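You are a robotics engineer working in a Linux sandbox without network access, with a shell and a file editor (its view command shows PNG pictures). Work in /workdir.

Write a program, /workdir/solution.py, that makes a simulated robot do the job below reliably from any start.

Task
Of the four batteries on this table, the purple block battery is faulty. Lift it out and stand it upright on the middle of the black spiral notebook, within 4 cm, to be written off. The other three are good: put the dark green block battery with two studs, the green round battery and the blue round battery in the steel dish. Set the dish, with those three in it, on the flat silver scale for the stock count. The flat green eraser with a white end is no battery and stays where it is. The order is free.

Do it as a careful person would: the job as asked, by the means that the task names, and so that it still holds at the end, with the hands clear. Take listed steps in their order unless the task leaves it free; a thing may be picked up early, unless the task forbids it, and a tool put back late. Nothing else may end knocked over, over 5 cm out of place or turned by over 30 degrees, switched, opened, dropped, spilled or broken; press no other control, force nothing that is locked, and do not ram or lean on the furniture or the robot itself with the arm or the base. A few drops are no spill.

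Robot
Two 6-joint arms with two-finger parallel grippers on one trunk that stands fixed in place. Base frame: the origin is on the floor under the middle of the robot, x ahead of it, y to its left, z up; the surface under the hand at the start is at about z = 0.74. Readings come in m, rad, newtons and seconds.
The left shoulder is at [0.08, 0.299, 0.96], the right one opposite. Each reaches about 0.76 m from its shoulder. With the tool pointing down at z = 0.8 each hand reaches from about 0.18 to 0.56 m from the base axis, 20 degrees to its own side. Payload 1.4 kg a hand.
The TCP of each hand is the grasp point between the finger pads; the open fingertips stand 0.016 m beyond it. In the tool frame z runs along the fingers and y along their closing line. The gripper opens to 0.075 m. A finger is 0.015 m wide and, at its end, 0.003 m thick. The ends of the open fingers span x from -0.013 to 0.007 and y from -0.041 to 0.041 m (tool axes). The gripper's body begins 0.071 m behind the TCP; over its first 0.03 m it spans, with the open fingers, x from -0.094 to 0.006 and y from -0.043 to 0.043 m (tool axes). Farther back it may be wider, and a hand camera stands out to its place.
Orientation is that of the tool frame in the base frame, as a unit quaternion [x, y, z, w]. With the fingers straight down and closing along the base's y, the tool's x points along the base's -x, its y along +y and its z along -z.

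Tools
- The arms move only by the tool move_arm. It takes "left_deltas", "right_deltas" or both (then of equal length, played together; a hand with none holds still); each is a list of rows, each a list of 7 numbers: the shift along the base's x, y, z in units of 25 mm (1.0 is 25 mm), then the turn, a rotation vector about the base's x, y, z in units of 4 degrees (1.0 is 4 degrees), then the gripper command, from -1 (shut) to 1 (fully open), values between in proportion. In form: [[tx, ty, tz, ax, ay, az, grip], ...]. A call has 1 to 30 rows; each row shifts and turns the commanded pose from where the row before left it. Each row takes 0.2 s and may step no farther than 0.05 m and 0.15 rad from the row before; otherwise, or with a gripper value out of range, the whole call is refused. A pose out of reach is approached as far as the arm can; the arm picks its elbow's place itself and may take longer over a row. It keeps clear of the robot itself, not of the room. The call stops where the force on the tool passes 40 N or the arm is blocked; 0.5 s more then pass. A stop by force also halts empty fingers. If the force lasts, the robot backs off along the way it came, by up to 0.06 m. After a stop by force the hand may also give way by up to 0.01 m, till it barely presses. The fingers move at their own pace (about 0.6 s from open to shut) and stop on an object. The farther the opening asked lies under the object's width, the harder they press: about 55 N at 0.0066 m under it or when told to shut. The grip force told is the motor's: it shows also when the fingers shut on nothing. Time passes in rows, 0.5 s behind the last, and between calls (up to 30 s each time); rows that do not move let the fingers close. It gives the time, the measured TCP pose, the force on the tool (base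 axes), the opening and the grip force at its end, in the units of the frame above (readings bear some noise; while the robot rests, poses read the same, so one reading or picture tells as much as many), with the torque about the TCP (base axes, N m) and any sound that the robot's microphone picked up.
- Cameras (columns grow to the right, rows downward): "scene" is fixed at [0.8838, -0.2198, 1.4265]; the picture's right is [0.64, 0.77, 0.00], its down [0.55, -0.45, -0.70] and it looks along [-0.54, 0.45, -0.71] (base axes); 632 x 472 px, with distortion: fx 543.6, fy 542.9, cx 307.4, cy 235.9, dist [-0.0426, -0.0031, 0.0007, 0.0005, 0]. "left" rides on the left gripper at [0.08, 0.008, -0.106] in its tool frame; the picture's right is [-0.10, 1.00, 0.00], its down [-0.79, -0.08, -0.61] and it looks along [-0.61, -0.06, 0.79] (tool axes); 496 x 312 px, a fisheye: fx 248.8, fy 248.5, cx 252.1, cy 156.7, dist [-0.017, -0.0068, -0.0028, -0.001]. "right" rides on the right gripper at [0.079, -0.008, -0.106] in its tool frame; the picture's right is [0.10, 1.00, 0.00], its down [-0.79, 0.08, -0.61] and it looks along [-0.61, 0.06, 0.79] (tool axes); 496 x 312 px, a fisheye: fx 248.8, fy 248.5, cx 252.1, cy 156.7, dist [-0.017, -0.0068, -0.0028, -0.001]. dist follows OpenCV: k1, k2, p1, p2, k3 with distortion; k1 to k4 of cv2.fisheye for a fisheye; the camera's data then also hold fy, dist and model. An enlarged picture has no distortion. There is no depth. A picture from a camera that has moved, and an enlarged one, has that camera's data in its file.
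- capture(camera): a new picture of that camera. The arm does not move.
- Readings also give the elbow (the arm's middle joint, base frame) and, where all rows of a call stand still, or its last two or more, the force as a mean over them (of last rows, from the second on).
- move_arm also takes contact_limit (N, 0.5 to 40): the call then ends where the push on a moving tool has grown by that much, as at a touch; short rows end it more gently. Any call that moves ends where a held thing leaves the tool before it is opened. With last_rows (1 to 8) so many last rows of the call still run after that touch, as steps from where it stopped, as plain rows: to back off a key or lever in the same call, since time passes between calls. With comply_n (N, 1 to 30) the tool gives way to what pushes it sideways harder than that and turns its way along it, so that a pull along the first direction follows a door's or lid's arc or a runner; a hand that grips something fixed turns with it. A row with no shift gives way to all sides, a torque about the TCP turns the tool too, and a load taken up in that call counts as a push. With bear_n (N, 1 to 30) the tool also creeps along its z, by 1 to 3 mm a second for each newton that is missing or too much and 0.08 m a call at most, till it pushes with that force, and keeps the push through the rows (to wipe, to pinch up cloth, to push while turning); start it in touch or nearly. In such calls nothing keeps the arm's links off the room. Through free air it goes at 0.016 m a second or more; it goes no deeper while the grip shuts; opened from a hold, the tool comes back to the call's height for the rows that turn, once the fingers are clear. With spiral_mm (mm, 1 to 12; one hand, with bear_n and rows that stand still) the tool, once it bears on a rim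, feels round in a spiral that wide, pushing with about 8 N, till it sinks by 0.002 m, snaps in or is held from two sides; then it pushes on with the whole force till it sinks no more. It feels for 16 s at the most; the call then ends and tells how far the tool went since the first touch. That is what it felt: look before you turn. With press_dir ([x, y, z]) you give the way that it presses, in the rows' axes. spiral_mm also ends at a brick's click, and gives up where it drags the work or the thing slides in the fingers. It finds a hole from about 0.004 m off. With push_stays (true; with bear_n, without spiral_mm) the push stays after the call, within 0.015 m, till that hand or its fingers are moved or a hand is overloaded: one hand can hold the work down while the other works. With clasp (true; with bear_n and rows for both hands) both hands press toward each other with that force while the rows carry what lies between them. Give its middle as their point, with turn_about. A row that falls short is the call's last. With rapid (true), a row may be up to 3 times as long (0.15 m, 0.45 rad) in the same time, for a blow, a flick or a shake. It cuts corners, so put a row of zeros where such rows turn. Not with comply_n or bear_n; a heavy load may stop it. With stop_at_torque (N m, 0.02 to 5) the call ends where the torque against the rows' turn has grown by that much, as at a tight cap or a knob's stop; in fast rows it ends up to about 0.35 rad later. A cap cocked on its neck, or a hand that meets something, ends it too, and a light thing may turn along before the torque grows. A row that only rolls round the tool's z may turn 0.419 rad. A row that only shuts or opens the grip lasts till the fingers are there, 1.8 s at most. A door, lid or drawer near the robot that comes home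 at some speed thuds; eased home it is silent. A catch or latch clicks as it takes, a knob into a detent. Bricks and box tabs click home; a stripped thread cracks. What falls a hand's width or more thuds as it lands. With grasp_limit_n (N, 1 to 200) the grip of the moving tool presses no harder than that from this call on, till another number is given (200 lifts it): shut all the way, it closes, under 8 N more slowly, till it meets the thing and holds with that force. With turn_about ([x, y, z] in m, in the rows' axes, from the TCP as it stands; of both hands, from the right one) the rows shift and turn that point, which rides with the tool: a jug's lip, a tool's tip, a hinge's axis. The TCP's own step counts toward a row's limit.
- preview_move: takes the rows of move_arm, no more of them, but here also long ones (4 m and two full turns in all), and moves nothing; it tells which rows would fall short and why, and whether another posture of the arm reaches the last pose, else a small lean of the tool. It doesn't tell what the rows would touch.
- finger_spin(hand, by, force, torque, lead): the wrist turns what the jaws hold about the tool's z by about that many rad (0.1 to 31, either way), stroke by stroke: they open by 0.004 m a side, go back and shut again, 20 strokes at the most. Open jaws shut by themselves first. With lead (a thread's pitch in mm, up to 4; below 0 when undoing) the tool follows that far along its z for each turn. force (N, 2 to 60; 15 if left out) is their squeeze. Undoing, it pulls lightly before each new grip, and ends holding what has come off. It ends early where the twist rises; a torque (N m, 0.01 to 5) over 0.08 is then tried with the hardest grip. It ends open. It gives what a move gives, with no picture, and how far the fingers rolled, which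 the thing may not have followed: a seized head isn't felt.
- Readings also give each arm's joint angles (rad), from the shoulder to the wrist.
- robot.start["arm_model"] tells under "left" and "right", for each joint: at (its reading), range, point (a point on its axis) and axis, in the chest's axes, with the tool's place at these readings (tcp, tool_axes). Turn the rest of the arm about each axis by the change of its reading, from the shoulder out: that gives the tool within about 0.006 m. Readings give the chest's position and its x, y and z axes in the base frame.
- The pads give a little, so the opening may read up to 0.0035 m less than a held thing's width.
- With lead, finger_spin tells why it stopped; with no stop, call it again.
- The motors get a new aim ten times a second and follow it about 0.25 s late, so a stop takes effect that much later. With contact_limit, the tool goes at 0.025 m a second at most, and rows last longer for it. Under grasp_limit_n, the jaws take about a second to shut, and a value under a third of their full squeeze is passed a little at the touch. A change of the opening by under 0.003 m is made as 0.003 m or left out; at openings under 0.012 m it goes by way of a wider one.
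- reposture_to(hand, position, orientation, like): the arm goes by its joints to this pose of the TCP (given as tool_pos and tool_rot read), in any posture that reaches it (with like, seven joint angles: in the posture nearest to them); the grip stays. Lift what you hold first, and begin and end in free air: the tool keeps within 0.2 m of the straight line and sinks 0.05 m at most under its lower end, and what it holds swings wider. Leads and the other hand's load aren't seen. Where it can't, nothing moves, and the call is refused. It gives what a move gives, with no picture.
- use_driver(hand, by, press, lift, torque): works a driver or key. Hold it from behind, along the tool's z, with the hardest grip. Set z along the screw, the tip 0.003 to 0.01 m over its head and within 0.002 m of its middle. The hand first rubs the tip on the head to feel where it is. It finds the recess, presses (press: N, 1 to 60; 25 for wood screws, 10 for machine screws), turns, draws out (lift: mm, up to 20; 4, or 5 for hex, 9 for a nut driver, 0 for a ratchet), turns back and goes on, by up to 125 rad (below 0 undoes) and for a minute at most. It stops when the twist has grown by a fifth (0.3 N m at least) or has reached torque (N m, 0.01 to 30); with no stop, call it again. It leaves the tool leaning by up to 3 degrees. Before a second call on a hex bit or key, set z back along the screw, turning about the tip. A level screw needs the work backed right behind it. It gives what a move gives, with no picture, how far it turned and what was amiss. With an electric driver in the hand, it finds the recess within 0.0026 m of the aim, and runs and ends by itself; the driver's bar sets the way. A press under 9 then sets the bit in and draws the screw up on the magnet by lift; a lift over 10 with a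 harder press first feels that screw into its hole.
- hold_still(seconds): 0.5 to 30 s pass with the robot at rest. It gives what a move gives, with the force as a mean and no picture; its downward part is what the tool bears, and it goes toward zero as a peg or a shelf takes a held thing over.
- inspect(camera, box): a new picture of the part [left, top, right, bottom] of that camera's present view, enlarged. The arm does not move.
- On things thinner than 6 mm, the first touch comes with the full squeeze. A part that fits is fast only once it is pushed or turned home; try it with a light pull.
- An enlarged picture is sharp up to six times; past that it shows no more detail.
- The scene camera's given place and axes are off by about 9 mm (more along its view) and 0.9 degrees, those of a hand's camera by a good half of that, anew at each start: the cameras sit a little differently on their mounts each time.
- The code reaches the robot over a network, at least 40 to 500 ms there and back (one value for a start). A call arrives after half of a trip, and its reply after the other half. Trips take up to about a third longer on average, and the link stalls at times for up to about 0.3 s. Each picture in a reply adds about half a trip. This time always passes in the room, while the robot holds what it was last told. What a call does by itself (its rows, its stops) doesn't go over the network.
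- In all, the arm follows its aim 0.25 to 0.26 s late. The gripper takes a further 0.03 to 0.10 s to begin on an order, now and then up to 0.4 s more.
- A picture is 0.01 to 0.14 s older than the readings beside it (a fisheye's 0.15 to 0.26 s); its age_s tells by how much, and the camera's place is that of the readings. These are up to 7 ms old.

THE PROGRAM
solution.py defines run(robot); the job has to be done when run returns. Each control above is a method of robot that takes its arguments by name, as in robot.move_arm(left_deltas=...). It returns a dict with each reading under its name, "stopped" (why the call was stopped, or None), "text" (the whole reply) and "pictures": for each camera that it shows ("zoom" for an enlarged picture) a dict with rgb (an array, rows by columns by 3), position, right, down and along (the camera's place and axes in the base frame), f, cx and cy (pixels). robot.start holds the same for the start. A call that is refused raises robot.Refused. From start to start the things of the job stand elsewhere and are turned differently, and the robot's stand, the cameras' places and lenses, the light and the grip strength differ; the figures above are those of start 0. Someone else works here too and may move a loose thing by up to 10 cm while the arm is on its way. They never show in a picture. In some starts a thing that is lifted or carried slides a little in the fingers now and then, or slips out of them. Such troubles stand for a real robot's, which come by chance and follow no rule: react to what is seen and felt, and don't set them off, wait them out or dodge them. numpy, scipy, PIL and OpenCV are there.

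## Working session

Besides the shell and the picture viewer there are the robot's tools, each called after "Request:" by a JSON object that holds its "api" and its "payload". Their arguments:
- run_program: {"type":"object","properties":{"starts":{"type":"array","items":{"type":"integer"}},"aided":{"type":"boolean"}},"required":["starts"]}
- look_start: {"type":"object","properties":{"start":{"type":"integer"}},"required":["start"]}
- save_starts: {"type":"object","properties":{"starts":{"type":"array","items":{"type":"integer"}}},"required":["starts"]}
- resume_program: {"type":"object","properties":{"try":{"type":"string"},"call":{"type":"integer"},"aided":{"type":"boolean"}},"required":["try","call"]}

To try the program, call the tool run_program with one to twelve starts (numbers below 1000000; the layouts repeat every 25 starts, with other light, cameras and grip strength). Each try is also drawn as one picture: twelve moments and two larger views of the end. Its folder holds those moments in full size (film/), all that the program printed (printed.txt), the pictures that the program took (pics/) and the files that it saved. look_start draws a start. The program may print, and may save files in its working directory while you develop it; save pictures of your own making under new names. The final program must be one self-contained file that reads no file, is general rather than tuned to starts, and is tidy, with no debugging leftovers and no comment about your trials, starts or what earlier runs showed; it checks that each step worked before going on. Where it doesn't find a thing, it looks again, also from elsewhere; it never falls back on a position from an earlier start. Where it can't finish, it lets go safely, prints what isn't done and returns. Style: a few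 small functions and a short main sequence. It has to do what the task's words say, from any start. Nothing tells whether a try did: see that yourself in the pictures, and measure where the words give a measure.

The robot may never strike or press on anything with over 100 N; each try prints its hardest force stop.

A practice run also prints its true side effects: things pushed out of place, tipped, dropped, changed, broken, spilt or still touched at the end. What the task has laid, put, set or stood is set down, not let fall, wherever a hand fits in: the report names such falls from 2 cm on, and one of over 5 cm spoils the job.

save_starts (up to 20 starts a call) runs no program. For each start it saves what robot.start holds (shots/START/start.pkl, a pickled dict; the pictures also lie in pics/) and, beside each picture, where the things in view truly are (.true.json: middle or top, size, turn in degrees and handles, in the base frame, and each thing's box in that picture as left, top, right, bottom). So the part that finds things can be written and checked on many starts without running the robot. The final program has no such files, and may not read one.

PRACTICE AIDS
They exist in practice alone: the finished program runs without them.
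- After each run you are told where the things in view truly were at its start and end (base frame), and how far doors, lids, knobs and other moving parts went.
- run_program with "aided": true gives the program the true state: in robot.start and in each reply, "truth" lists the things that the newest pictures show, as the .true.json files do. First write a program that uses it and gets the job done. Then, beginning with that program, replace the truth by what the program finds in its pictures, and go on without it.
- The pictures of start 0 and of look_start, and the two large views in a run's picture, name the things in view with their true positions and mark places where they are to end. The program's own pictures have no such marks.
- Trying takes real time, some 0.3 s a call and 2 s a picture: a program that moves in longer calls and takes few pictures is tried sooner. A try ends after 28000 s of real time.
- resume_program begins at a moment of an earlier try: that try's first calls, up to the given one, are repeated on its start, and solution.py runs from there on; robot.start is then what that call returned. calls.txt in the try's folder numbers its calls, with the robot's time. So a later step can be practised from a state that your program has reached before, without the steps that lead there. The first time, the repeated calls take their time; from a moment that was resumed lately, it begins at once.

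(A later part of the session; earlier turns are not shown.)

```bash
cd /workdir; mkdir -p dev; cat > dev/sheet.py <<'E'
import pickle,json,sys,numpy as np,cv2
def load(s): return pickle.load(open(f'/workdir/shots/{s}/start.pkl','rb'))
for part in range(3):
    ims=[]
    for s in range(part*9,part*9+9):
        im=load(s)['pictures']['scene']['rgb'].copy()
        cv2.putText(im,str(s),(5,25),0,0.9,(255,0,0),2)
        ims.append(im)
    sh=np.vstack([np.hstack(ims[i*3:i*3+3]) for i in range(3)])
    cv2.imwrite(f'/workdir/dev/sheet{part}.png',sh[...,::-1])
E
python3 dev/sheet.py
python3 - <<'E'
import json,pickle
for s in range(40):
    T={}
    th=json.load(open(f'/workdir/shots/{s}/pics/000_scene.true.json'))['things']
    d=pickle.load(open(f'/workdir/shots/{s}/start.pkl','rb'))
    print(s,d['left_tool_pos'],d['right_tool_pos'],d['chest position'],d['pictures']['scene']['position'])
    if s<27:
      for t in th:
        if 'tare' in t['name']: continue
        print('    ',t['name'][:14].ljust(14),t.get('centre',t.get('top')),t.get('size'),t.get('yaw'),t.get('tilt'),t.get('foot_top_z'))
E
```

```text
0 [0.2663, 0.2896, 1.0094] [0.2706, 0.0419, 0.9741] [-0.0001, 0.0, 0.96] [ 0.8838 -0.2198  1.4265]
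     purple nine vo [0.462, 0.253, 0.764] [0.026, 0.017, 0.048] -7.0 0 [0.74, 0.788]
     notebook       [0.5, 0.481, 0.746] [0.155, 0.21, 0.013] 11.0 0 [0.74, 0.753]
     green nine vol [0.293, 0.202, 0.764] [0.026, 0.017, 0.048] 11.0 0 [0.74, 0.788]
     steel parts di [0.585, 0.214, 0.761] [0.15, 0.146, 0.042] 91.0 0 [0.74, 0.782]
     aa battery     [0.39, 0.315, 0.747] [0.05, 0.014, 0.015] -119.0 0 [0.74, 0.754]
     aa battery     [0.383, 0.12, 0.747] [0.05, 0.014, 0.015] 127.0 0 [0.74, 0.754]
     bench scale pa [0.548, 0.038, 0.758] [0.146, 0.14] -90.0 None None
     eraser         [0.35, 0.018, 0.746] [0.062, 0.022, 0.012] -90.0 0 [0.74, 0.752]
     bench scale    [0.53, 0.038, 0.749] [0.17, 0.22, 0.018] -90.0 0 [0.74, 0.758]
1 [0.2508, 0.1101, 1.0264] [0.2984, -0.1496, 0.9732] [0.0, 0.0001, 0.9599] [ 1.1832 -0.0686  1.3834]
     purple nine vo [0.388, 0.021, 0.764] [0.026, 0.017, 0.048] 147.0 0 [0.74, 0.788]
     notebook       [0.473, 0.317, 0.746] [0.155, 0.21, 0.013] -80.0 0 [0.74, 0.753]
     green nine vol [0.367, -0.172, 0.764] [0.026, 0.017, 0.048] 111.0 0 [0.74, 0.788]
     steel parts di [0.585, -0.007, 0.761] [0.15, 0.146, 0.042] 108.0 0 [0.74, 0.782]
     aa battery     [0.446, 0.087, 0.747] [0.05, 0.014, 0.015] -53.0 0 [0.74, 0.754]
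     aa battery     [0.407, -0.131, 0.747] [0.05, 0.014, 0.015] 82.0 0 [0.74, 0.754]
     bench scale pa [0.605, -0.21, 0.758] [0.146, 0.14] -90.0 None None
     eraser         [0.407, -0.23, 0.746] [0.062, 0.022, 0.012] -90.0 0 [0.74, 0.752]
     bench scale    [0.587, -0.21, 0.749] [0.17, 0.22, 0.018] -90.0 0 [0.74, 0.758]
2 [0.2657, 0.058, 1.0005] [0.3633, -0.2223, 0.9733] [0.0, -0.0, 0.96] [ 0.9833 -0.1722  1.5476]
     purple nine vo [0.371, -0.044, 0.764] [0.026, 0.017, 0.048] 93.0 0 [0.74, 0.788]
     notebook       [0.443, 0.302, 0.746] [0.155, 0.21, 0.013] 125.0 0 [0.74, 0.753]
     green nine vol [0.365, -0.103, 0.764] [0.026, 0.017, 0.048] -16.0 0 [0.74, 0.788]
     steel parts di [0.514, -0.058, 0.761] [0.15, 0.146, 0.042] 68.0 0 [0.74, 0.782]
     aa battery     [0.366, 0.007, 0.747] [0.05, 0.014, 0.015] -137.0 0 [0.74, 0.754]
     aa battery     [0.277, -0.121, 0.747] [0.05, 0.014, 0.015] -79.0 0 [0.74, 0.754]
     bench scale pa [0.518, -0.26, 0.758] [0.146, 0.14] -90.0 None None
     eraser         [0.32, -0.28, 0.746] [0.062, 0.022, 0.012] -90.0 0 [0.74, 0.752]
     bench scale    [0.5, -0.26, 0.749] [0.17, 0.22, 0.018] -90.0 0 [0.74, 0.758]
3 [0.2738, 0.0133, 0.9747] [0.3191, -0.2748, 0.9961] [0.0001, 0.0001, 0.96] [ 0.7891 -0.3603  1.6591]
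     purple nine vo [0.273, -0.145, 0.764] [0.026, 0.017, 0.048] 53.0 0 [0.74, 0.788]
     notebook       [0.391, 0.113, 0.746] [0.155, 0.21, 0.013] -84.0 0 [0.74, 0.753]
     green nine vol [0.291, -0.188, 0.764] [0.026, 0.017, 0.048] -161.0 0 [0.74, 0.788]
     steel parts di [0.505, -0.114, 0.761] [0.15, 0.146, 0.042] 81.0 0 [0.74, 0.782]
     aa battery     [0.356, -0.051, 0.747] [0.05, 0.014, 0.015] 126.0 0 [0.74, 0.754]
     aa battery     [0.369, -0.25, 0.747] [0.05, 0.014, 0.015] 68.0 0 [0.74, 0.754]
     bench scale pa [0.548, -0.353, 0.758] [0.146, 0.14] -90.0 None None
     eraser         [0.35, -0.373, 0.746] [0.062, 0.022, 0.012] -90.0 0 [0.74, 0.752]
     bench scale    [0.53, -0.353, 0.749] [0.17, 0.22, 0.018] -90.0 0 [0.74, 0.758]
4 [0.3006, 0.3985, 0.9702] [0.2829, -0.2743, 0.9731] [-0.0001, 0.0001, 0.9599] [1.0448 0.4197 1.4244]
     purple nine vo [0.376, -0.001, 0.764] [0.026, 0.017, 0.048] 118.0 0 [0.74, 0.788]
     notebook       [0.514, 0.121, 0.746] [0.155, 0.21, 0.013] -170.0 0 [0.74, 0.753]
     green nine vol [0.31, -0.32, 0.764] [0.026, 0.017, 0.048] 48.0 0 [0.74, 0.788]
     steel parts di [0.595, -0.121, 0.761] [0.15, 0.146, 0.042] 105.0 0 [0.74, 0.782]
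     aa battery     [0.407, -0.051, 0.747] [0.05, 0.014, 0.015] -165.0 0 [0.74, 0.754]
     aa battery     [0.3, -0.267, 0.747] [0.05, 0.014, 0.015] 175.0 0 [0.74, 0.754]
     bench scale pa [0.548, -0.334, 0.758] [0.146, 0.14] -90.0 None None
     eraser         [0.35, -0.354, 0.746] [0.062, 0.022, 0.012] -90.0 0 [0.74, 0.752]
     bench scale    [0.53, -0.334, 0.749] [0.17, 0.22, 0.018] -90.0 0 [0.74, 0.758]
5 [0.2848, 0.272, 0.9729] [0.2694, 0.0204, 0.9737] [-0.0002, 0.0002, 0.96] [0.9971 0.0996 1.531 ]
     purple nine vo [0.293, 0.271, 0.764] [0.026, 0.017, 0.048] -107.0 0 [0.74, 0.788]
     notebook       [0.475, 0.449, 0.746] [0.155, 0.21, 0.013] 148.0 0 [0.74, 0.753]
     green nine vol [0.316, 0.191, 0.764] [0.026, 0.017, 0.048] 164.0 0 [0.74, 0.788]
     steel parts di [0.488, 0.141, 0.761] [0.15, 0.146, 0.042] 2.0 0 [0.74, 0.782]
     aa battery     [0.475, 0.259, 0.747] [0.05, 0.014, 0.015] 105.0 0 [0.74, 0.754]
     aa battery     [0.277, 0.073, 0.747] [0.05, 0.014, 0.015] -176.0 0 [0.74, 0.754]
     bench scale pa [0.548, -0.033, 0.758] [0.146, 0.14] -90.0 None None
     eraser         [0.35, -0.053, 0.746] [0.062, 0.022, 0.012] -90.0 0 [0.74, 0.752]
     bench scale    [0.53, -0.033, 0.749] [0.17, 0.22, 0.018] -90.0 0 [0.74, 0.758]
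6 [0.3335, 0.2106, 0.9734] [0.2652, -0.0658, 0.9733] [-0.0002, -0.0, 0.9601] [ 0.6259 -0.5189  1.4749]
     purple nine vo [0.428, 0.082, 0.764] [0.026, 0.017, 0.048] 165.0 0 [0.74, 0.788]
     notebook       [0.446, 0.323, 0.746] [0.155, 0.21, 0.013] 66.0 0 [0.74, 0.753]
     green nine vol [0.253, 0.038, 0.764] [0.026, 0.017, 0.048] -126.0 0 [0.74, 0.788]
     steel parts di [0.581, 0.059, 0.761] [0.15, 0.146, 0.042] 123.0 0 [0.74, 0.782]
     aa battery     [0.388, 0.154, 0.747] [0.05, 0.014, 0.015] 145.0 0 [0.74, 0.754]
     aa battery     [0.248, -0.095, 0.747] [0.05, 0.014, 0.015] 159.0 0 [0.74, 0.754]
     bench scale pa [0.498, -0.156, 0.758] [0.146, 0.14] -90.0 None None
     eraser         [0.3, -0.176, 0.746] [0.062, 0.022, 0.012] -90.0 0 [0.74, 0.752]
     bench scale    [0.48, -0.156, 0.749] [0.17, 0.22, 0.018] -90.0 0 [0.74, 0.758]
7 [0.3181, 0.2771, 0.973] [0.2668, -0.0603, 1.0143] [-0.0, 0.0001, 0.9601] [1.2821 0.553  1.661 ]
     purple nine vo [0.268, 0.176, 0.764] [0.026, 0.017, 0.048] -157.0 0 [0.74, 0.788]
     notebook       [0.407, 0.428, 0.746] [0.155, 0.21, 0.013] 164.0 0 [0.74, 0.753]
     green nine vol [0.242, -0.013, 0.764] [0.026, 0.017, 0.048] 132.0 0 [0.74, 0.788]
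     steel parts di [0.504, 0.085, 0.761] [0.15, 0.146, 0.042] -178.0 0 [0.74, 0.782]
     aa battery     [0.301, 0.244, 0.747] [0.05, 0.014, 0.015] 50.0 0 [0.74, 0.754]
     aa battery     [0.25, -0.066, 0.747] [0.05, 0.014, 0.015] -94.0 0 [0.74, 0.754]
     bench scale pa [0.498, -0.14, 0.758] [0.146, 0.14] -90.0 None None
     eraser         [0.3, -0.16, 0.746] [0.062, 0.022, 0.012] -90.0 0 [0.74, 0.752]
     bench scale    [0.48, -0.14, 0.749] [0.17, 0.22, 0.018] -90.0 0 [0.74, 0.758]
8 [0.3118, 0.2433, 1.0184] [0.2717, -0.0022, 0.9744] [0.0, -0.0001, 0.9601] [0.0684 0.9593 1.4036]
     purple nine vo [0.255, 0.246, 0.764] [0.026, 0.017, 0.048] -12.0 0 [0.74, 0.788]
     notebook       [0.388, 0.46, 0.746] [0.155, 0.21, 0.013] -135.0 0 [0.74, 0.753]
     green nine vol [0.222, 0.09, 0.764] [0.026, 0.017, 0.048] -179.0 0 [0.74, 0.788]
     steel parts di [0.548, 0.128, 0.761] [0.15, 0.146, 0.042] -91.0 0 [0.74, 0.782]
     aa battery     [0.411, 0.231, 0.747] [0.05, 0.014, 0.015] 166.0 0 [0.74, 0.754]
     aa battery     [0.244, -0.058, 0.747] [0.05, 0.014, 0.015] 179.0 0 [0.74, 0.754]
     bench scale pa [0.498, -0.07, 0.758] [0.146, 0.14] -90.0 None None
     eraser         [0.3, -0.09, 0.746] [0.062, 0.022, 0.012] -90.0 0 [0.74, 0.752]
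     bench scale    [0.48, -0.07, 0.749] [0.17, 0.22, 0.018] -90.0 0 [0.74, 0.758]
9 [0.2709, 0.0363, 0.9738] [0.3301, -0.323, 0.9731] [-0.0001, 0.0001, 0.96] [0.8067 0.2209 1.6261]
     purple nine vo [0.332, -0.128, 0.764] [0.026, 0.017, 0.048] -150.0 0 [0.74, 0.788]
     notebook       [0.461, 0.121, 0.746] [0.155, 0.21, 0.013] 104.0 0 [0.74, 0.753]
     green nine vol [0.38, -0.296, 0.764] [0.026, 0.017, 0.048] -27.0 0 [0.74, 0.788]
     steel parts di [0.538, -0.108, 0.761] [0.15, 0.146, 0.042] -23.0 0 [0.74, 0.782]
     aa battery     [0.306, -0.073, 0.747] [0.05, 0.014, 0.015] 157.0 0 [0.74, 0.754]
     aa battery     [0.281, -0.246, 0.747] [0.05, 0.014, 0.015] -54.0 0 [0.74, 0.754]
     bench scale pa [0.548, -0.361, 0.758] [0.146, 0.14] -90.0 None None
     eraser         [0.35, -0.381, 0.746] [0.062, 0.022, 0.012] -90.0 0 [0.74, 0.752]
     bench scale    [0.53, -0.361, 0.749] [0.17, 0.22, 0.018] -90.0 0 [0.74, 0.758]
10 [0.2719, 0.0368, 0.9741] [0.3095, -0.2441, 0.9735] [-0.0001, 0.0001, 0.9599] [1.0169 0.1991 1.5128]
     purple nine vo [0.281, -0.056, 0.764] [0.026, 0.017, 0.048] -47.0 0 [0.74, 0.788]
     notebook       [0.406, 0.209, 0.746] [0.155, 0.21, 0.013] 178.0 0 [0.74, 0.753]
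     green nine vol [0.354, -0.221, 0.764] [0.026, 0.017, 0.048] 18.0 0 [0.74, 0.788]
     steel parts di [0.512, -0.071, 0.761] [0.15, 0.146, 0.042] 36.0 0 [0.74, 0.782]
     aa battery     [0.364, -0.048, 0.747] [0.05, 0.014, 0.015] 22.0 0 [0.74, 0.754]
     aa battery     [0.278, -0.247, 0.747] [0.05, 0.014, 0.015] 33.0 0 [0.74, 0.754]
     bench scale pa [0.548, -0.348, 0.758] [0.146, 0.14] -90.0 None None
     eraser         [0.35, -0.368, 0.746] [0.062, 0.022, 0.012] -90.0 0 [0.74, 0.752]
     bench scale    [0.53, -0.348, 0.749] [0.17, 0.22, 0.018] -90.0 0 [0.74, 0.758]
11 [0.2736, 0.0063, 0.975] [0.2518, -0.3634, 0.9724] [-0.0, 0.0, 0.9599] [ 0.8496 -0.2333  1.6422]
     purple nine vo [0.239, -0.132, 0.764] [0.026, 0.017, 0.048] 154.0 0 [0.74, 0.788]
     notebook       [0.449, 0.103, 0.746] [0.155, 0.21, 0.013] -145.0 0 [0.74, 0.753]
     green nine vol [0.236, -0.322, 0.764] [0.026, 0.017, 0.048] -72.0 0 [0.74, 0.788]
     steel parts di [0.445, -0.203, 0.761] [0.15, 0.146, 0.042] -177.0 0 [0.74, 0.782]
     aa battery     [0.34, -0.084, 0.747] [0.05, 0.014, 0.015] -134.0 0 [0.74, 0.754]
     aa battery     [0.288, -0.259, 0.747] [0.05, 0.014, 0.015] 164.0 0 [0.74, 0.754]
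     bench scale pa [0.498, -0.387, 0.758] [0.146, 0.14] -90.0 None None
     eraser         [0.3, -0.407, 0.746] [0.062, 0.022, 0.012] -90.0 0 [0.74, 0.752]
     bench scale    [0.48, -0.387, 0.749] [0.17, 0.22, 0.018] -90.0 0 [0.74, 0.758]
12 [0.316, 0.1079, 0.974] [0.3083, -0.1236, 1.0062] [-0.0002, 0.0, 0.9601] [ 0.8241 -0.427   1.5899]
     purple nine vo [0.368, 0.071, 0.764] [0.026, 0.017, 0.048] 126.0 0 [0.74, 0.788]
     notebook       [0.46, 0.262, 0.746] [0.155, 0.21, 0.013] 64.0 0 [0.74, 0.753]
     green nine vol [0.384, -0.099, 0.764] [0.026, 0.017, 0.048] -74.0 0 [0.74, 0.788]
     steel parts di [0.659, 0.029, 0.761] [0.15, 0.146, 0.042] -26.0 0 [0.74, 0.782]
     aa battery     [0.445, 0.058, 0.747] [0.05, 0.014, 0.015] -90.0 0 [0.74, 0.754]
     aa battery     [0.326, -0.173, 0.747] [0.05, 0.014, 0.015] -164.0 0 [0.74, 0.754]
     bench scale pa [0.598, -0.246, 0.758] [0.146, 0.14] -90.0 None None
     eraser         [0.4, -0.266, 0.746] [0.062, 0.022, 0.012] -90.0 0 [0.74, 0.752]
     bench scale    [0.58, -0.246, 0.749] [0.17, 0.22, 0.018] -90.0 0 [0.74, 0.758]
13 [0.2691, 0.2882, 1.0296] [0.2718, -0.0102, 0.9958] [-0.0001, -0.0002, 0.9599] [0.9376 0.3521 1.5498]
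     purple nine vo [0.226, 0.239, 0.764] [0.026, 0.017, 0.048] 4.0 0 [0.74, 0.788]
     notebook       [0.362, 0.474, 0.746] [0.155, 0.21, 0.013] 146.0 0 [0.74, 0.753]
     green nine vol [0.298, 0.11, 0.764] [0.026, 0.017, 0.048] -37.0 0 [0.74, 0.788]
     steel parts di [0.45, 0.158, 0.761] [0.15, 0.146, 0.042] 93.0 0 [0.74, 0.782]
     aa battery     [0.296, 0.193, 0.747] [0.05, 0.014, 0.015] 25.0 0 [0.74, 0.754]
     aa battery     [0.309, 0.055, 0.747] [0.05, 0.014, 0.015] -115.0 0 [0.74, 0.754]
     bench scale pa [0.498, -0.027, 0.758] [0.146, 0.14] -90.0 None None
     eraser         [0.3, -0.047, 0.746] [0.062, 0.022, 0.012] -90.0 0 [0.74, 0.752]
     bench scale    [0.48, -0.027, 0.749] [0.17, 0.22, 0.018] -90.0 0 [0.74, 0.758]
14 [0.3047, 0.1328, 1.0131] [0.3012, -0.1406, 0.9733] [0.0002, -0.0, 0.9601] [0.9144 0.0631 1.6113]
     purple nine vo [0.296, 0.063, 0.764] [0.026, 0.017, 0.048] 49.0 0 [0.74, 0.788]
     notebook       [0.576, 0.247, 0.746] [0.155, 0.21, 0.013] -31.0 0 [0.74, 0.753]
     green nine vol [0.352, -0.02, 0.764] [0.026, 0.017, 0.048] 41.0 0 [0.74, 0.788]
     steel parts di [0.546, 0.013, 0.761] [0.15, 0.146, 0.042] -2.0 0 [0.74, 0.782]
     aa battery     [0.405, 0.058, 0.747] [0.05, 0.014, 0.015] 107.0 0 [0.74, 0.754]
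     aa battery     [0.367, -0.092, 0.747] [0.05, 0.014, 0.015] -48.0 0 [0.74, 0.754]
     bench scale pa [0.548, -0.177, 0.758] [0.146, 0.14] -90.0 None None
     eraser         [0.35, -0.197, 0.746] [0.062, 0.022, 0.012] -90.0 0 [0.74, 0.752]
     bench scale    [0.53, -0.177, 0.749] [0.17, 0.22, 0.018] -90.0 0 [0.74, 0.758]
15 [0.3119, 0.1156, 0.9742] [0.3262, -0.223, 0.9736] [-0.0001, -0.0001, 0.96] [0.7863 0.1956 1.6348]
     purple nine vo [0.283, -0.022, 0.764] [0.026, 0.017, 0.048] 60.0 0 [0.74, 0.788]
     notebook       [0.372, 0.21, 0.746] [0.155, 0.21, 0.013] 87.0 0 [0.74, 0.753]
     green nine vol [0.254, -0.148, 0.764] [0.026, 0.017, 0.048] 147.0 0 [0.74, 0.788]
     steel parts di [0.5, -0.02, 0.761] [0.15, 0.146, 0.042] 93.0 0 [0.74, 0.782]
     aa battery     [0.283, 0.047, 0.747] [0.05, 0.014, 0.015] -115.0 0 [0.74, 0.754]
     aa battery     [0.23, -0.088, 0.747] [0.05, 0.014, 0.015] 14.0 0 [0.74, 0.754]
     bench scale pa [0.498, -0.254, 0.758] [0.146, 0.14] -90.0 None None
     eraser         [0.3, -0.274, 0.746] [0.062, 0.022, 0.012] -90.0 0 [0.74, 0.752]
     bench scale    [0.48, -0.254, 0.749] [0.17, 0.22, 0.018] -90.0 0 [0.74, 0.758]
16 [0.2646, 0.0625, 0.9735] [0.3187, -0.2338, 0.9739] [-0.0001, -0.0001, 0.96] [ 0.8918 -0.4239  1.353 ]
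     purple nine vo [0.269, -0.078, 0.764] [0.026, 0.017, 0.048] -7.0 0 [0.74, 0.788]
     notebook       [0.389, 0.17, 0.746] [0.155, 0.21, 0.013] 147.0 0 [0.74, 0.753]
     green nine vol [0.238, -0.17, 0.764] [0.026, 0.017, 0.048] 58.0 0 [0.74, 0.788]
     steel parts di [0.401, -0.066, 0.761] [0.15, 0.146, 0.042] -75.0 0 [0.74, 0.782]
     aa battery     [0.224, 0.037, 0.747] [0.05, 0.014, 0.015] -37.0 0 [0.74, 0.754]
     aa battery     [0.258, -0.239, 0.747] [0.05, 0.014, 0.015] 107.0 0 [0.74, 0.754]
     bench scale pa [0.415, -0.26, 0.758] [0.146, 0.14] -90.0 None None
     bench scale    [0.397, -0.26, 0.749] [0.17, 0.22, 0.018] -90.0 0 [0.74, 0.758]
     eraser         [0.217, -0.28, 0.746] [0.062, 0.022, 0.012] -90.0 0 [0.74, 0.752]
17 [0.2617, 0.0735, 0.9731] [0.3339, -0.2119, 0.9733] [-0.0001, -0.0, 0.9601] [1.0306 0.1788 1.9479]
     purple nine vo [0.362, -0.076, 0.764] [0.026, 0.017, 0.048] 1.0 0 [0.74, 0.788]
     notebook       [0.428, 0.223, 0.746] [0.155, 0.21, 0.013] -43.0 0 [0.74, 0.753]
     green nine vol [0.256, -0.124, 0.764] [0.026, 0.017, 0.048] -155.0 0 [0.74, 0.788]
     steel parts di [0.578, -0.09, 0.761] [0.15, 0.146, 0.042] -156.0 0 [0.74, 0.782]
     aa battery     [0.357, 0.002, 0.747] [0.05, 0.014, 0.015] -131.0 0 [0.74, 0.754]
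     aa battery     [0.223, -0.227, 0.747] [0.05, 0.014, 0.015] -32.0 0 [0.74, 0.754]
     bench scale pa [0.498, -0.289, 0.758] [0.146, 0.14] -90.0 None None
     eraser         [0.3, -0.309, 0.746] [0.062, 0.022, 0.012] -90.0 0 [0.74, 0.752]
     bench scale    [0.48, -0.289, 0.749] [0.17, 0.22, 0.018] -90.0 0 [0.74, 0.758]
18 [0.2525, 0.1003, 1.011] [0.308, -0.127, 0.9734] [-0.0, 0.0, 0.96] [0.6932 0.7672 1.4061]
     purple nine vo [0.289, -0.004, 0.764] [0.026, 0.017, 0.048] 150.0 0 [0.74, 0.788]
     notebook       [0.426, 0.355, 0.746] [0.155, 0.21, 0.013] -71.0 0 [0.74, 0.753]
     green nine vol [0.315, -0.096, 0.764] [0.026, 0.017, 0.048] 97.0 0 [0.74, 0.788]
     steel parts di [0.531, 0.001, 0.761] [0.15, 0.146, 0.042] 113.0 0 [0.74, 0.782]
     aa battery     [0.391, 0.02, 0.747] [0.05, 0.014, 0.015] 168.0 0 [0.74, 0.754]
     aa battery     [0.275, -0.145, 0.747] [0.05, 0.014, 0.015] -92.0 0 [0.74, 0.754]
     bench scale pa [0.482, -0.21, 0.758] [0.146, 0.14] -90.0 None None
     eraser         [0.284, -0.23, 0.746] [0.062, 0.022, 0.012] -90.0 0 [0.74, 0.752]
     bench scale    [0.464, -0.21, 0.749] [0.17, 0.22, 0.018] -90.0 0 [0.74, 0.758]
19 [0.316, 0.1046, 0.9744] [0.2975, -0.1485, 1.0172] [0.0001, 0.0001, 0.9598] [1.2467 0.1423 1.7522]
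     purple nine vo [0.269, 0.004, 0.764] [0.026, 0.017, 0.048] 131.0 0 [0.74, 0.788]
     notebook       [0.352, 0.318, 0.746] [0.155, 0.21, 0.013] 133.0 0 [0.74, 0.753]
     green nine vol [0.287, -0.1, 0.764] [0.026, 0.017, 0.048] 135.0 0 [0.74, 0.788]
     steel parts di [0.553, -0.01, 0.761] [0.15, 0.146, 0.042] -110.0 0 [0.74, 0.782]
     aa battery     [0.255, 0.064, 0.747] [0.05, 0.014, 0.015] -59.0 0 [0.74, 0.754]
     aa battery     [0.23, -0.104, 0.747] [0.05, 0.014, 0.015] 111.0 0 [0.74, 0.754]
     bench scale pa [0.461, -0.21, 0.758] [0.146, 0.14] -90.0 None None
     eraser         [0.263, -0.23, 0.746] [0.062, 0.022, 0.012] -90.0 0 [0.74, 0.752]
     bench scale    [0.443, -0.21, 0.749] [0.17, 0.22, 0.018] -90.0 0 [0.74, 0.758]
20 [0.3373, 0.203, 0.9735] [0.305, -0.134, 1.0126] [0.0001, 0.0001, 0.9601] [ 0.6697 -0.3844  1.6223]
     purple nine vo [0.318, 0.116, 0.764] [0.026, 0.017, 0.048] 20.0 0 [0.74, 0.788]
     notebook       [0.465, 0.266, 0.746] [0.155, 0.21, 0.013] 91.0 0 [0.74, 0.753]
     green nine vol [0.309, -0.065, 0.764] [0.026, 0.017, 0.048] 138.0 0 [0.74, 0.788]
     steel parts di [0.528, 0.03, 0.761] [0.15, 0.146, 0.042] 45.0 0 [0.74, 0.782]
     aa battery     [0.292, 0.047, 0.747] [0.05, 0.014, 0.015] 81.0 0 [0.74, 0.754]
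     aa battery     [0.345, -0.118, 0.747] [0.05, 0.014, 0.015] -24.0 0 [0.74, 0.754]
     bench scale pa [0.548, -0.183, 0.758] [0.146, 0.14] -90.0 None None
     eraser         [0.35, -0.203, 0.746] [0.062, 0.022, 0.012] -90.0 0 [0.74, 0.752]
     bench scale    [0.53, -0.183, 0.749] [0.17, 0.22, 0.018] -90.0 0 [0.74, 0.758]
21 [0.2643, 0.0689, 0.9737] [0.3092, -0.244, 0.9729] [0.0, 0.0, 0.9599] [ 0.6824 -0.5218  1.5793]
     purple nine vo [0.333, -0.034, 0.764] [0.026, 0.017, 0.048] 119.0 0 [0.74, 0.788]
     notebook       [0.384, 0.202, 0.746] [0.155, 0.21, 0.013] -115.0 0 [0.74, 0.753]
     green nine vol [0.349, -0.136, 0.764] [0.026, 0.017, 0.048] 22.0 0 [0.74, 0.788]
     steel parts di [0.528, -0.095, 0.761] [0.15, 0.146, 0.042] -25.0 0 [0.74, 0.782]
     aa battery     [0.272, 0.015, 0.747] [0.05, 0.014, 0.015] 145.0 0 [0.74, 0.754]
     aa battery     [0.29, -0.226, 0.747] [0.05, 0.014, 0.015] 51.0 0 [0.74, 0.754]
     bench scale pa [0.498, -0.299, 0.758] [0.146, 0.14] -90.0 None None
     eraser         [0.3, -0.319, 0.746] [0.062, 0.022, 0.012] -90.0 0 [0.74, 0.752]
     bench scale    [0.48, -0.299, 0.749] [0.17, 0.22, 0.018] -90.0 0 [0.74, 0.758]
22 [0.2721, -0.0131, 0.975] [0.2935, -0.2626, 0.9732] [-0.0001, -0.0001, 0.9601] [ 0.6665 -0.6294  1.5965]
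     purple nine vo [0.388, -0.181, 0.764] [0.026, 0.017, 0.048] -112.0 0 [0.74, 0.788]
     notebook       [0.561, 0.082, 0.746] [0.155, 0.21, 0.013] -159.0 0 [0.74, 0.753]
     green nine vol [0.364, -0.238, 0.764] [0.026, 0.017, 0.048] 161.0 0 [0.74, 0.788]
     steel parts di [0.535, -0.192, 0.761] [0.15, 0.146, 0.042] 26.0 0 [0.74, 0.782]
     aa battery     [0.274, -0.147, 0.747] [0.05, 0.014, 0.015] -99.0 0 [0.74, 0.754]
     aa battery     [0.379, -0.339, 0.747] [0.05, 0.014, 0.015] 36.0 0 [0.74, 0.754]
     bench scale pa [0.548, -0.398, 0.758] [0.146, 0.14] -90.0 None None
     eraser         [0.35, -0.418, 0.746] [0.062, 0.022, 0.012] -90.0 0 [0.74, 0.752]
     bench scale    [0.53, -0.398, 0.749] [0.17, 0.22, 0.018] -90.0 0 [0.74, 0.758]
23 [0.3202, 0.0918, 0.9748] [0.3075, -0.1258, 0.9738] [0.0, -0.0001, 0.96] [ 0.9999 -0.2184  1.5119]
     purple nine vo [0.286, 0.07, 0.764] [0.026, 0.017, 0.048] 63.0 0 [0.74, 0.788]
     notebook       [0.505, 0.234, 0.746] [0.155, 0.21, 0.013] 52.0 0 [0.74, 0.753]
     green nine vol [0.383, -0.001, 0.764] [0.026, 0.017, 0.048] 173.0 0 [0.74, 0.788]
     steel parts di [0.543, -0.044, 0.761] [0.15, 0.146, 0.042] 72.0 0 [0.74, 0.782]
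     aa battery     [0.268, -0.041, 0.747] [0.05, 0.014, 0.015] 120.0 0 [0.74, 0.754]
     aa battery     [0.384, -0.067, 0.747] [0.05, 0.014, 0.015] -47.0 0 [0.74, 0.754]
     bench scale pa [0.543, -0.26, 0.758] [0.146, 0.14] -90.0 None None
     eraser         [0.345, -0.28, 0.746] [0.062, 0.022, 0.012] -90.0 0 [0.74, 0.752]
     bench scale    [0.525, -0.26, 0.749] [0.17, 0.22, 0.018] -90.0 0 [0.74, 0.758]
24 [0.3165, 0.1021, 0.9745] [0.2863, -0.1706, 1.0219] [-0.0, 0.0, 0.9601] [1.1094 0.1637 1.4159]
     purple nine vo [0.403, 0.002, 0.764] [0.026, 0.017, 0.048] 58.0 0 [0.74, 0.788]
     notebook       [0.498, 0.275, 0.746] [0.155, 0.21, 0.013] 89.0 0 [0.74, 0.753]
     green nine vol [0.383, -0.2, 0.764] [0.026, 0.017, 0.048] -5.0 0 [0.74, 0.788]
     steel parts di [0.569, -0.037, 0.761] [0.15, 0.146, 0.042] 9.0 0 [0.74, 0.782]
     aa battery     [0.278, -0.032, 0.747] [0.05, 0.014, 0.015] -9.0 0 [0.74, 0.754]
     aa battery     [0.297, -0.16, 0.747] [0.05, 0.014, 0.015] 145.0 0 [0.74, 0.754]
     bench scale pa [0.548, -0.29, 0.758] [0.146, 0.14] -90.0 None None
     eraser         [0.35, -0.31, 0.746] [0.062, 0.022, 0.012] -90.0 0 [0.74, 0.752]
     bench scale    [0.53, -0.29, 0.749] [0.17, 0.22, 0.018] -90.0 0 [0.74, 0.758]
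25 [0.2603, 0.3311, 1.0292] [0.2706, 0.0363, 0.9736] [-0.0, 0.0, 0.9599] [1.0815 0.134  1.4156]
     purple nine vo [0.462, 0.253, 0.764] [0.026, 0.017, 0.048] -7.0 0 [0.74, 0.788]
     notebook       [0.5, 0.481, 0.746] [0.155, 0.21, 0.013] 11.0 0 [0.74, 0.753]
     green nine vol [0.293, 0.202, 0.764] [0.026, 0.017, 0.048] 11.0 0 [0.74, 0.788]
     steel parts di [0.585, 0.214, 0.761] [0.15, 0.146, 0.042] 91.0 0 [0.74, 0.782]
     aa battery     [0.39, 0.315, 0.747] [0.05, 0.014, 0.015] -119.0 0 [0.74, 0.754]
     aa battery     [0.383, 0.12, 0.747] [0.05, 0.014, 0.015] 127.0 0 [0.74, 0.754]
     bench scale pa [0.548, 0.038, 0.758] [0.146, 0.14] -90.0 None None
     eraser         [0.35, 0.018, 0.746] [0.062, 0.022, 0.012] -90.0 0 [0.74, 0.752]
     bench scale    [0.53, 0.038, 0.749] [0.17, 0.22, 0.018] -90.0 0 [0.74, 0.758]
26 [0.2602, 0.0842, 0.9954] [0.3075, -0.1276, 0.9732] [0.0, -0.0001, 0.9601] [ 0.8554 -0.3969  1.5712]
     purple nine vo [0.388, 0.021, 0.764] [0.026, 0.017, 0.048] 147.0 0 [0.74, 0.788]
     notebook       [0.473, 0.317, 0.746] [0.155, 0.21, 0.013] -80.0 0 [0.74, 0.753]
     green nine vol [0.367, -0.172, 0.764] [0.026, 0.017, 0.048] 111.0 0 [0.74, 0.788]
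     steel parts di [0.585, -0.007, 0.761] [0.15, 0.146, 0.042] 108.0 0 [0.74, 0.782]
     aa battery     [0.446, 0.087, 0.747] [0.05, 0.014, 0.015] -53.0 0 [0.74, 0.754]
     aa battery     [0.407, -0.131, 0.747] [0.05, 0.014, 0.015] 82.0 0 [0.74, 0.754]
     bench scale pa [0.605, -0.21, 0.758] [0.146, 0.14] -90.0 None None
     eraser         [0.407, -0.23, 0.746] [0.062, 0.022, 0.012] -90.0 0 [0.74, 0.752]
     bench scale    [0.587, -0.21, 0.749] [0.17, 0.22, 0.018] -90.0 0 [0.74, 0.758]
27 [0.3185, 0.0993, 0.9749] [0.2942, -0.1574, 0.9733] [0.0002, -0.0002, 0.9599] [0.8412 0.217  1.684 ]
28 [0.2699, 0.0456, 0.9741] [0.2678, -0.289, 1.0314] [-0.0, -0.0001, 0.9599] [ 0.8601 -0.1965  1.6478]
29 [0.2998, 0.3976, 0.9702] [0.3237, -0.2252, 1.0157] [-0.0, -0.0001, 0.9599] [ 0.7156 -0.7244  1.4258]
30 [0.3179, 0.3661, 0.9733] [0.2703, 0.0232, 0.9735] [0.0001, 0.0, 0.9598] [1.2665 0.0186 1.7423]
31 [0.3206, 0.2323, 1.0025] [0.2651, -0.0675, 0.9735] [-0.0002, -0.0, 0.96] [ 1.2121 -0.5015  1.5432]
32 [0.311, 0.2448, 0.9989] [0.266, -0.0635, 0.9734] [-0.0001, 0.0001, 0.9599] [0.8702 0.1686 1.6695]
33 [0.3098, 0.3316, 1.0073] [0.2719, -0.0283, 0.9734] [-0.0002, 0.0, 0.9599] [0.9837 0.0282 1.5305]
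34 [0.2726, 0.0198, 0.9744] [0.2652, -0.2901, 1.0038] [0.0001, -0.0, 0.9599] [ 0.8912 -0.119   1.6411]
35 [0.2723, 0.0362, 0.9742] [0.3242, -0.2247, 1.0135] [0.0001, 0.0001, 0.9601] [ 0.8723 -0.0615  1.6923]
36 [0.2712, -0.0258, 0.9758] [0.2669, -0.2894, 1.0256] [-0.0001, -0.0, 0.9598] [ 0.8728 -0.3857  1.579 ]
37 [0.3129, 0.1202, 0.9737] [0.2981, -0.1482, 0.9735] [0.0001, 0.0002, 0.96] [ 0.8396 -0.6072  1.4052]
38 [0.3116, 0.2954, 1.0309] [0.2705, 0.027, 0.9738] [0.0001, 0.0001, 0.96] [ 1.3064 -0.1422  1.5599]
39 [0.2874, 0.1689, 1.0066] [0.3156, -0.1047, 0.9739] [0.0, 0.0001, 0.9601] [ 0.7805 -0.3213  1.5963]
```

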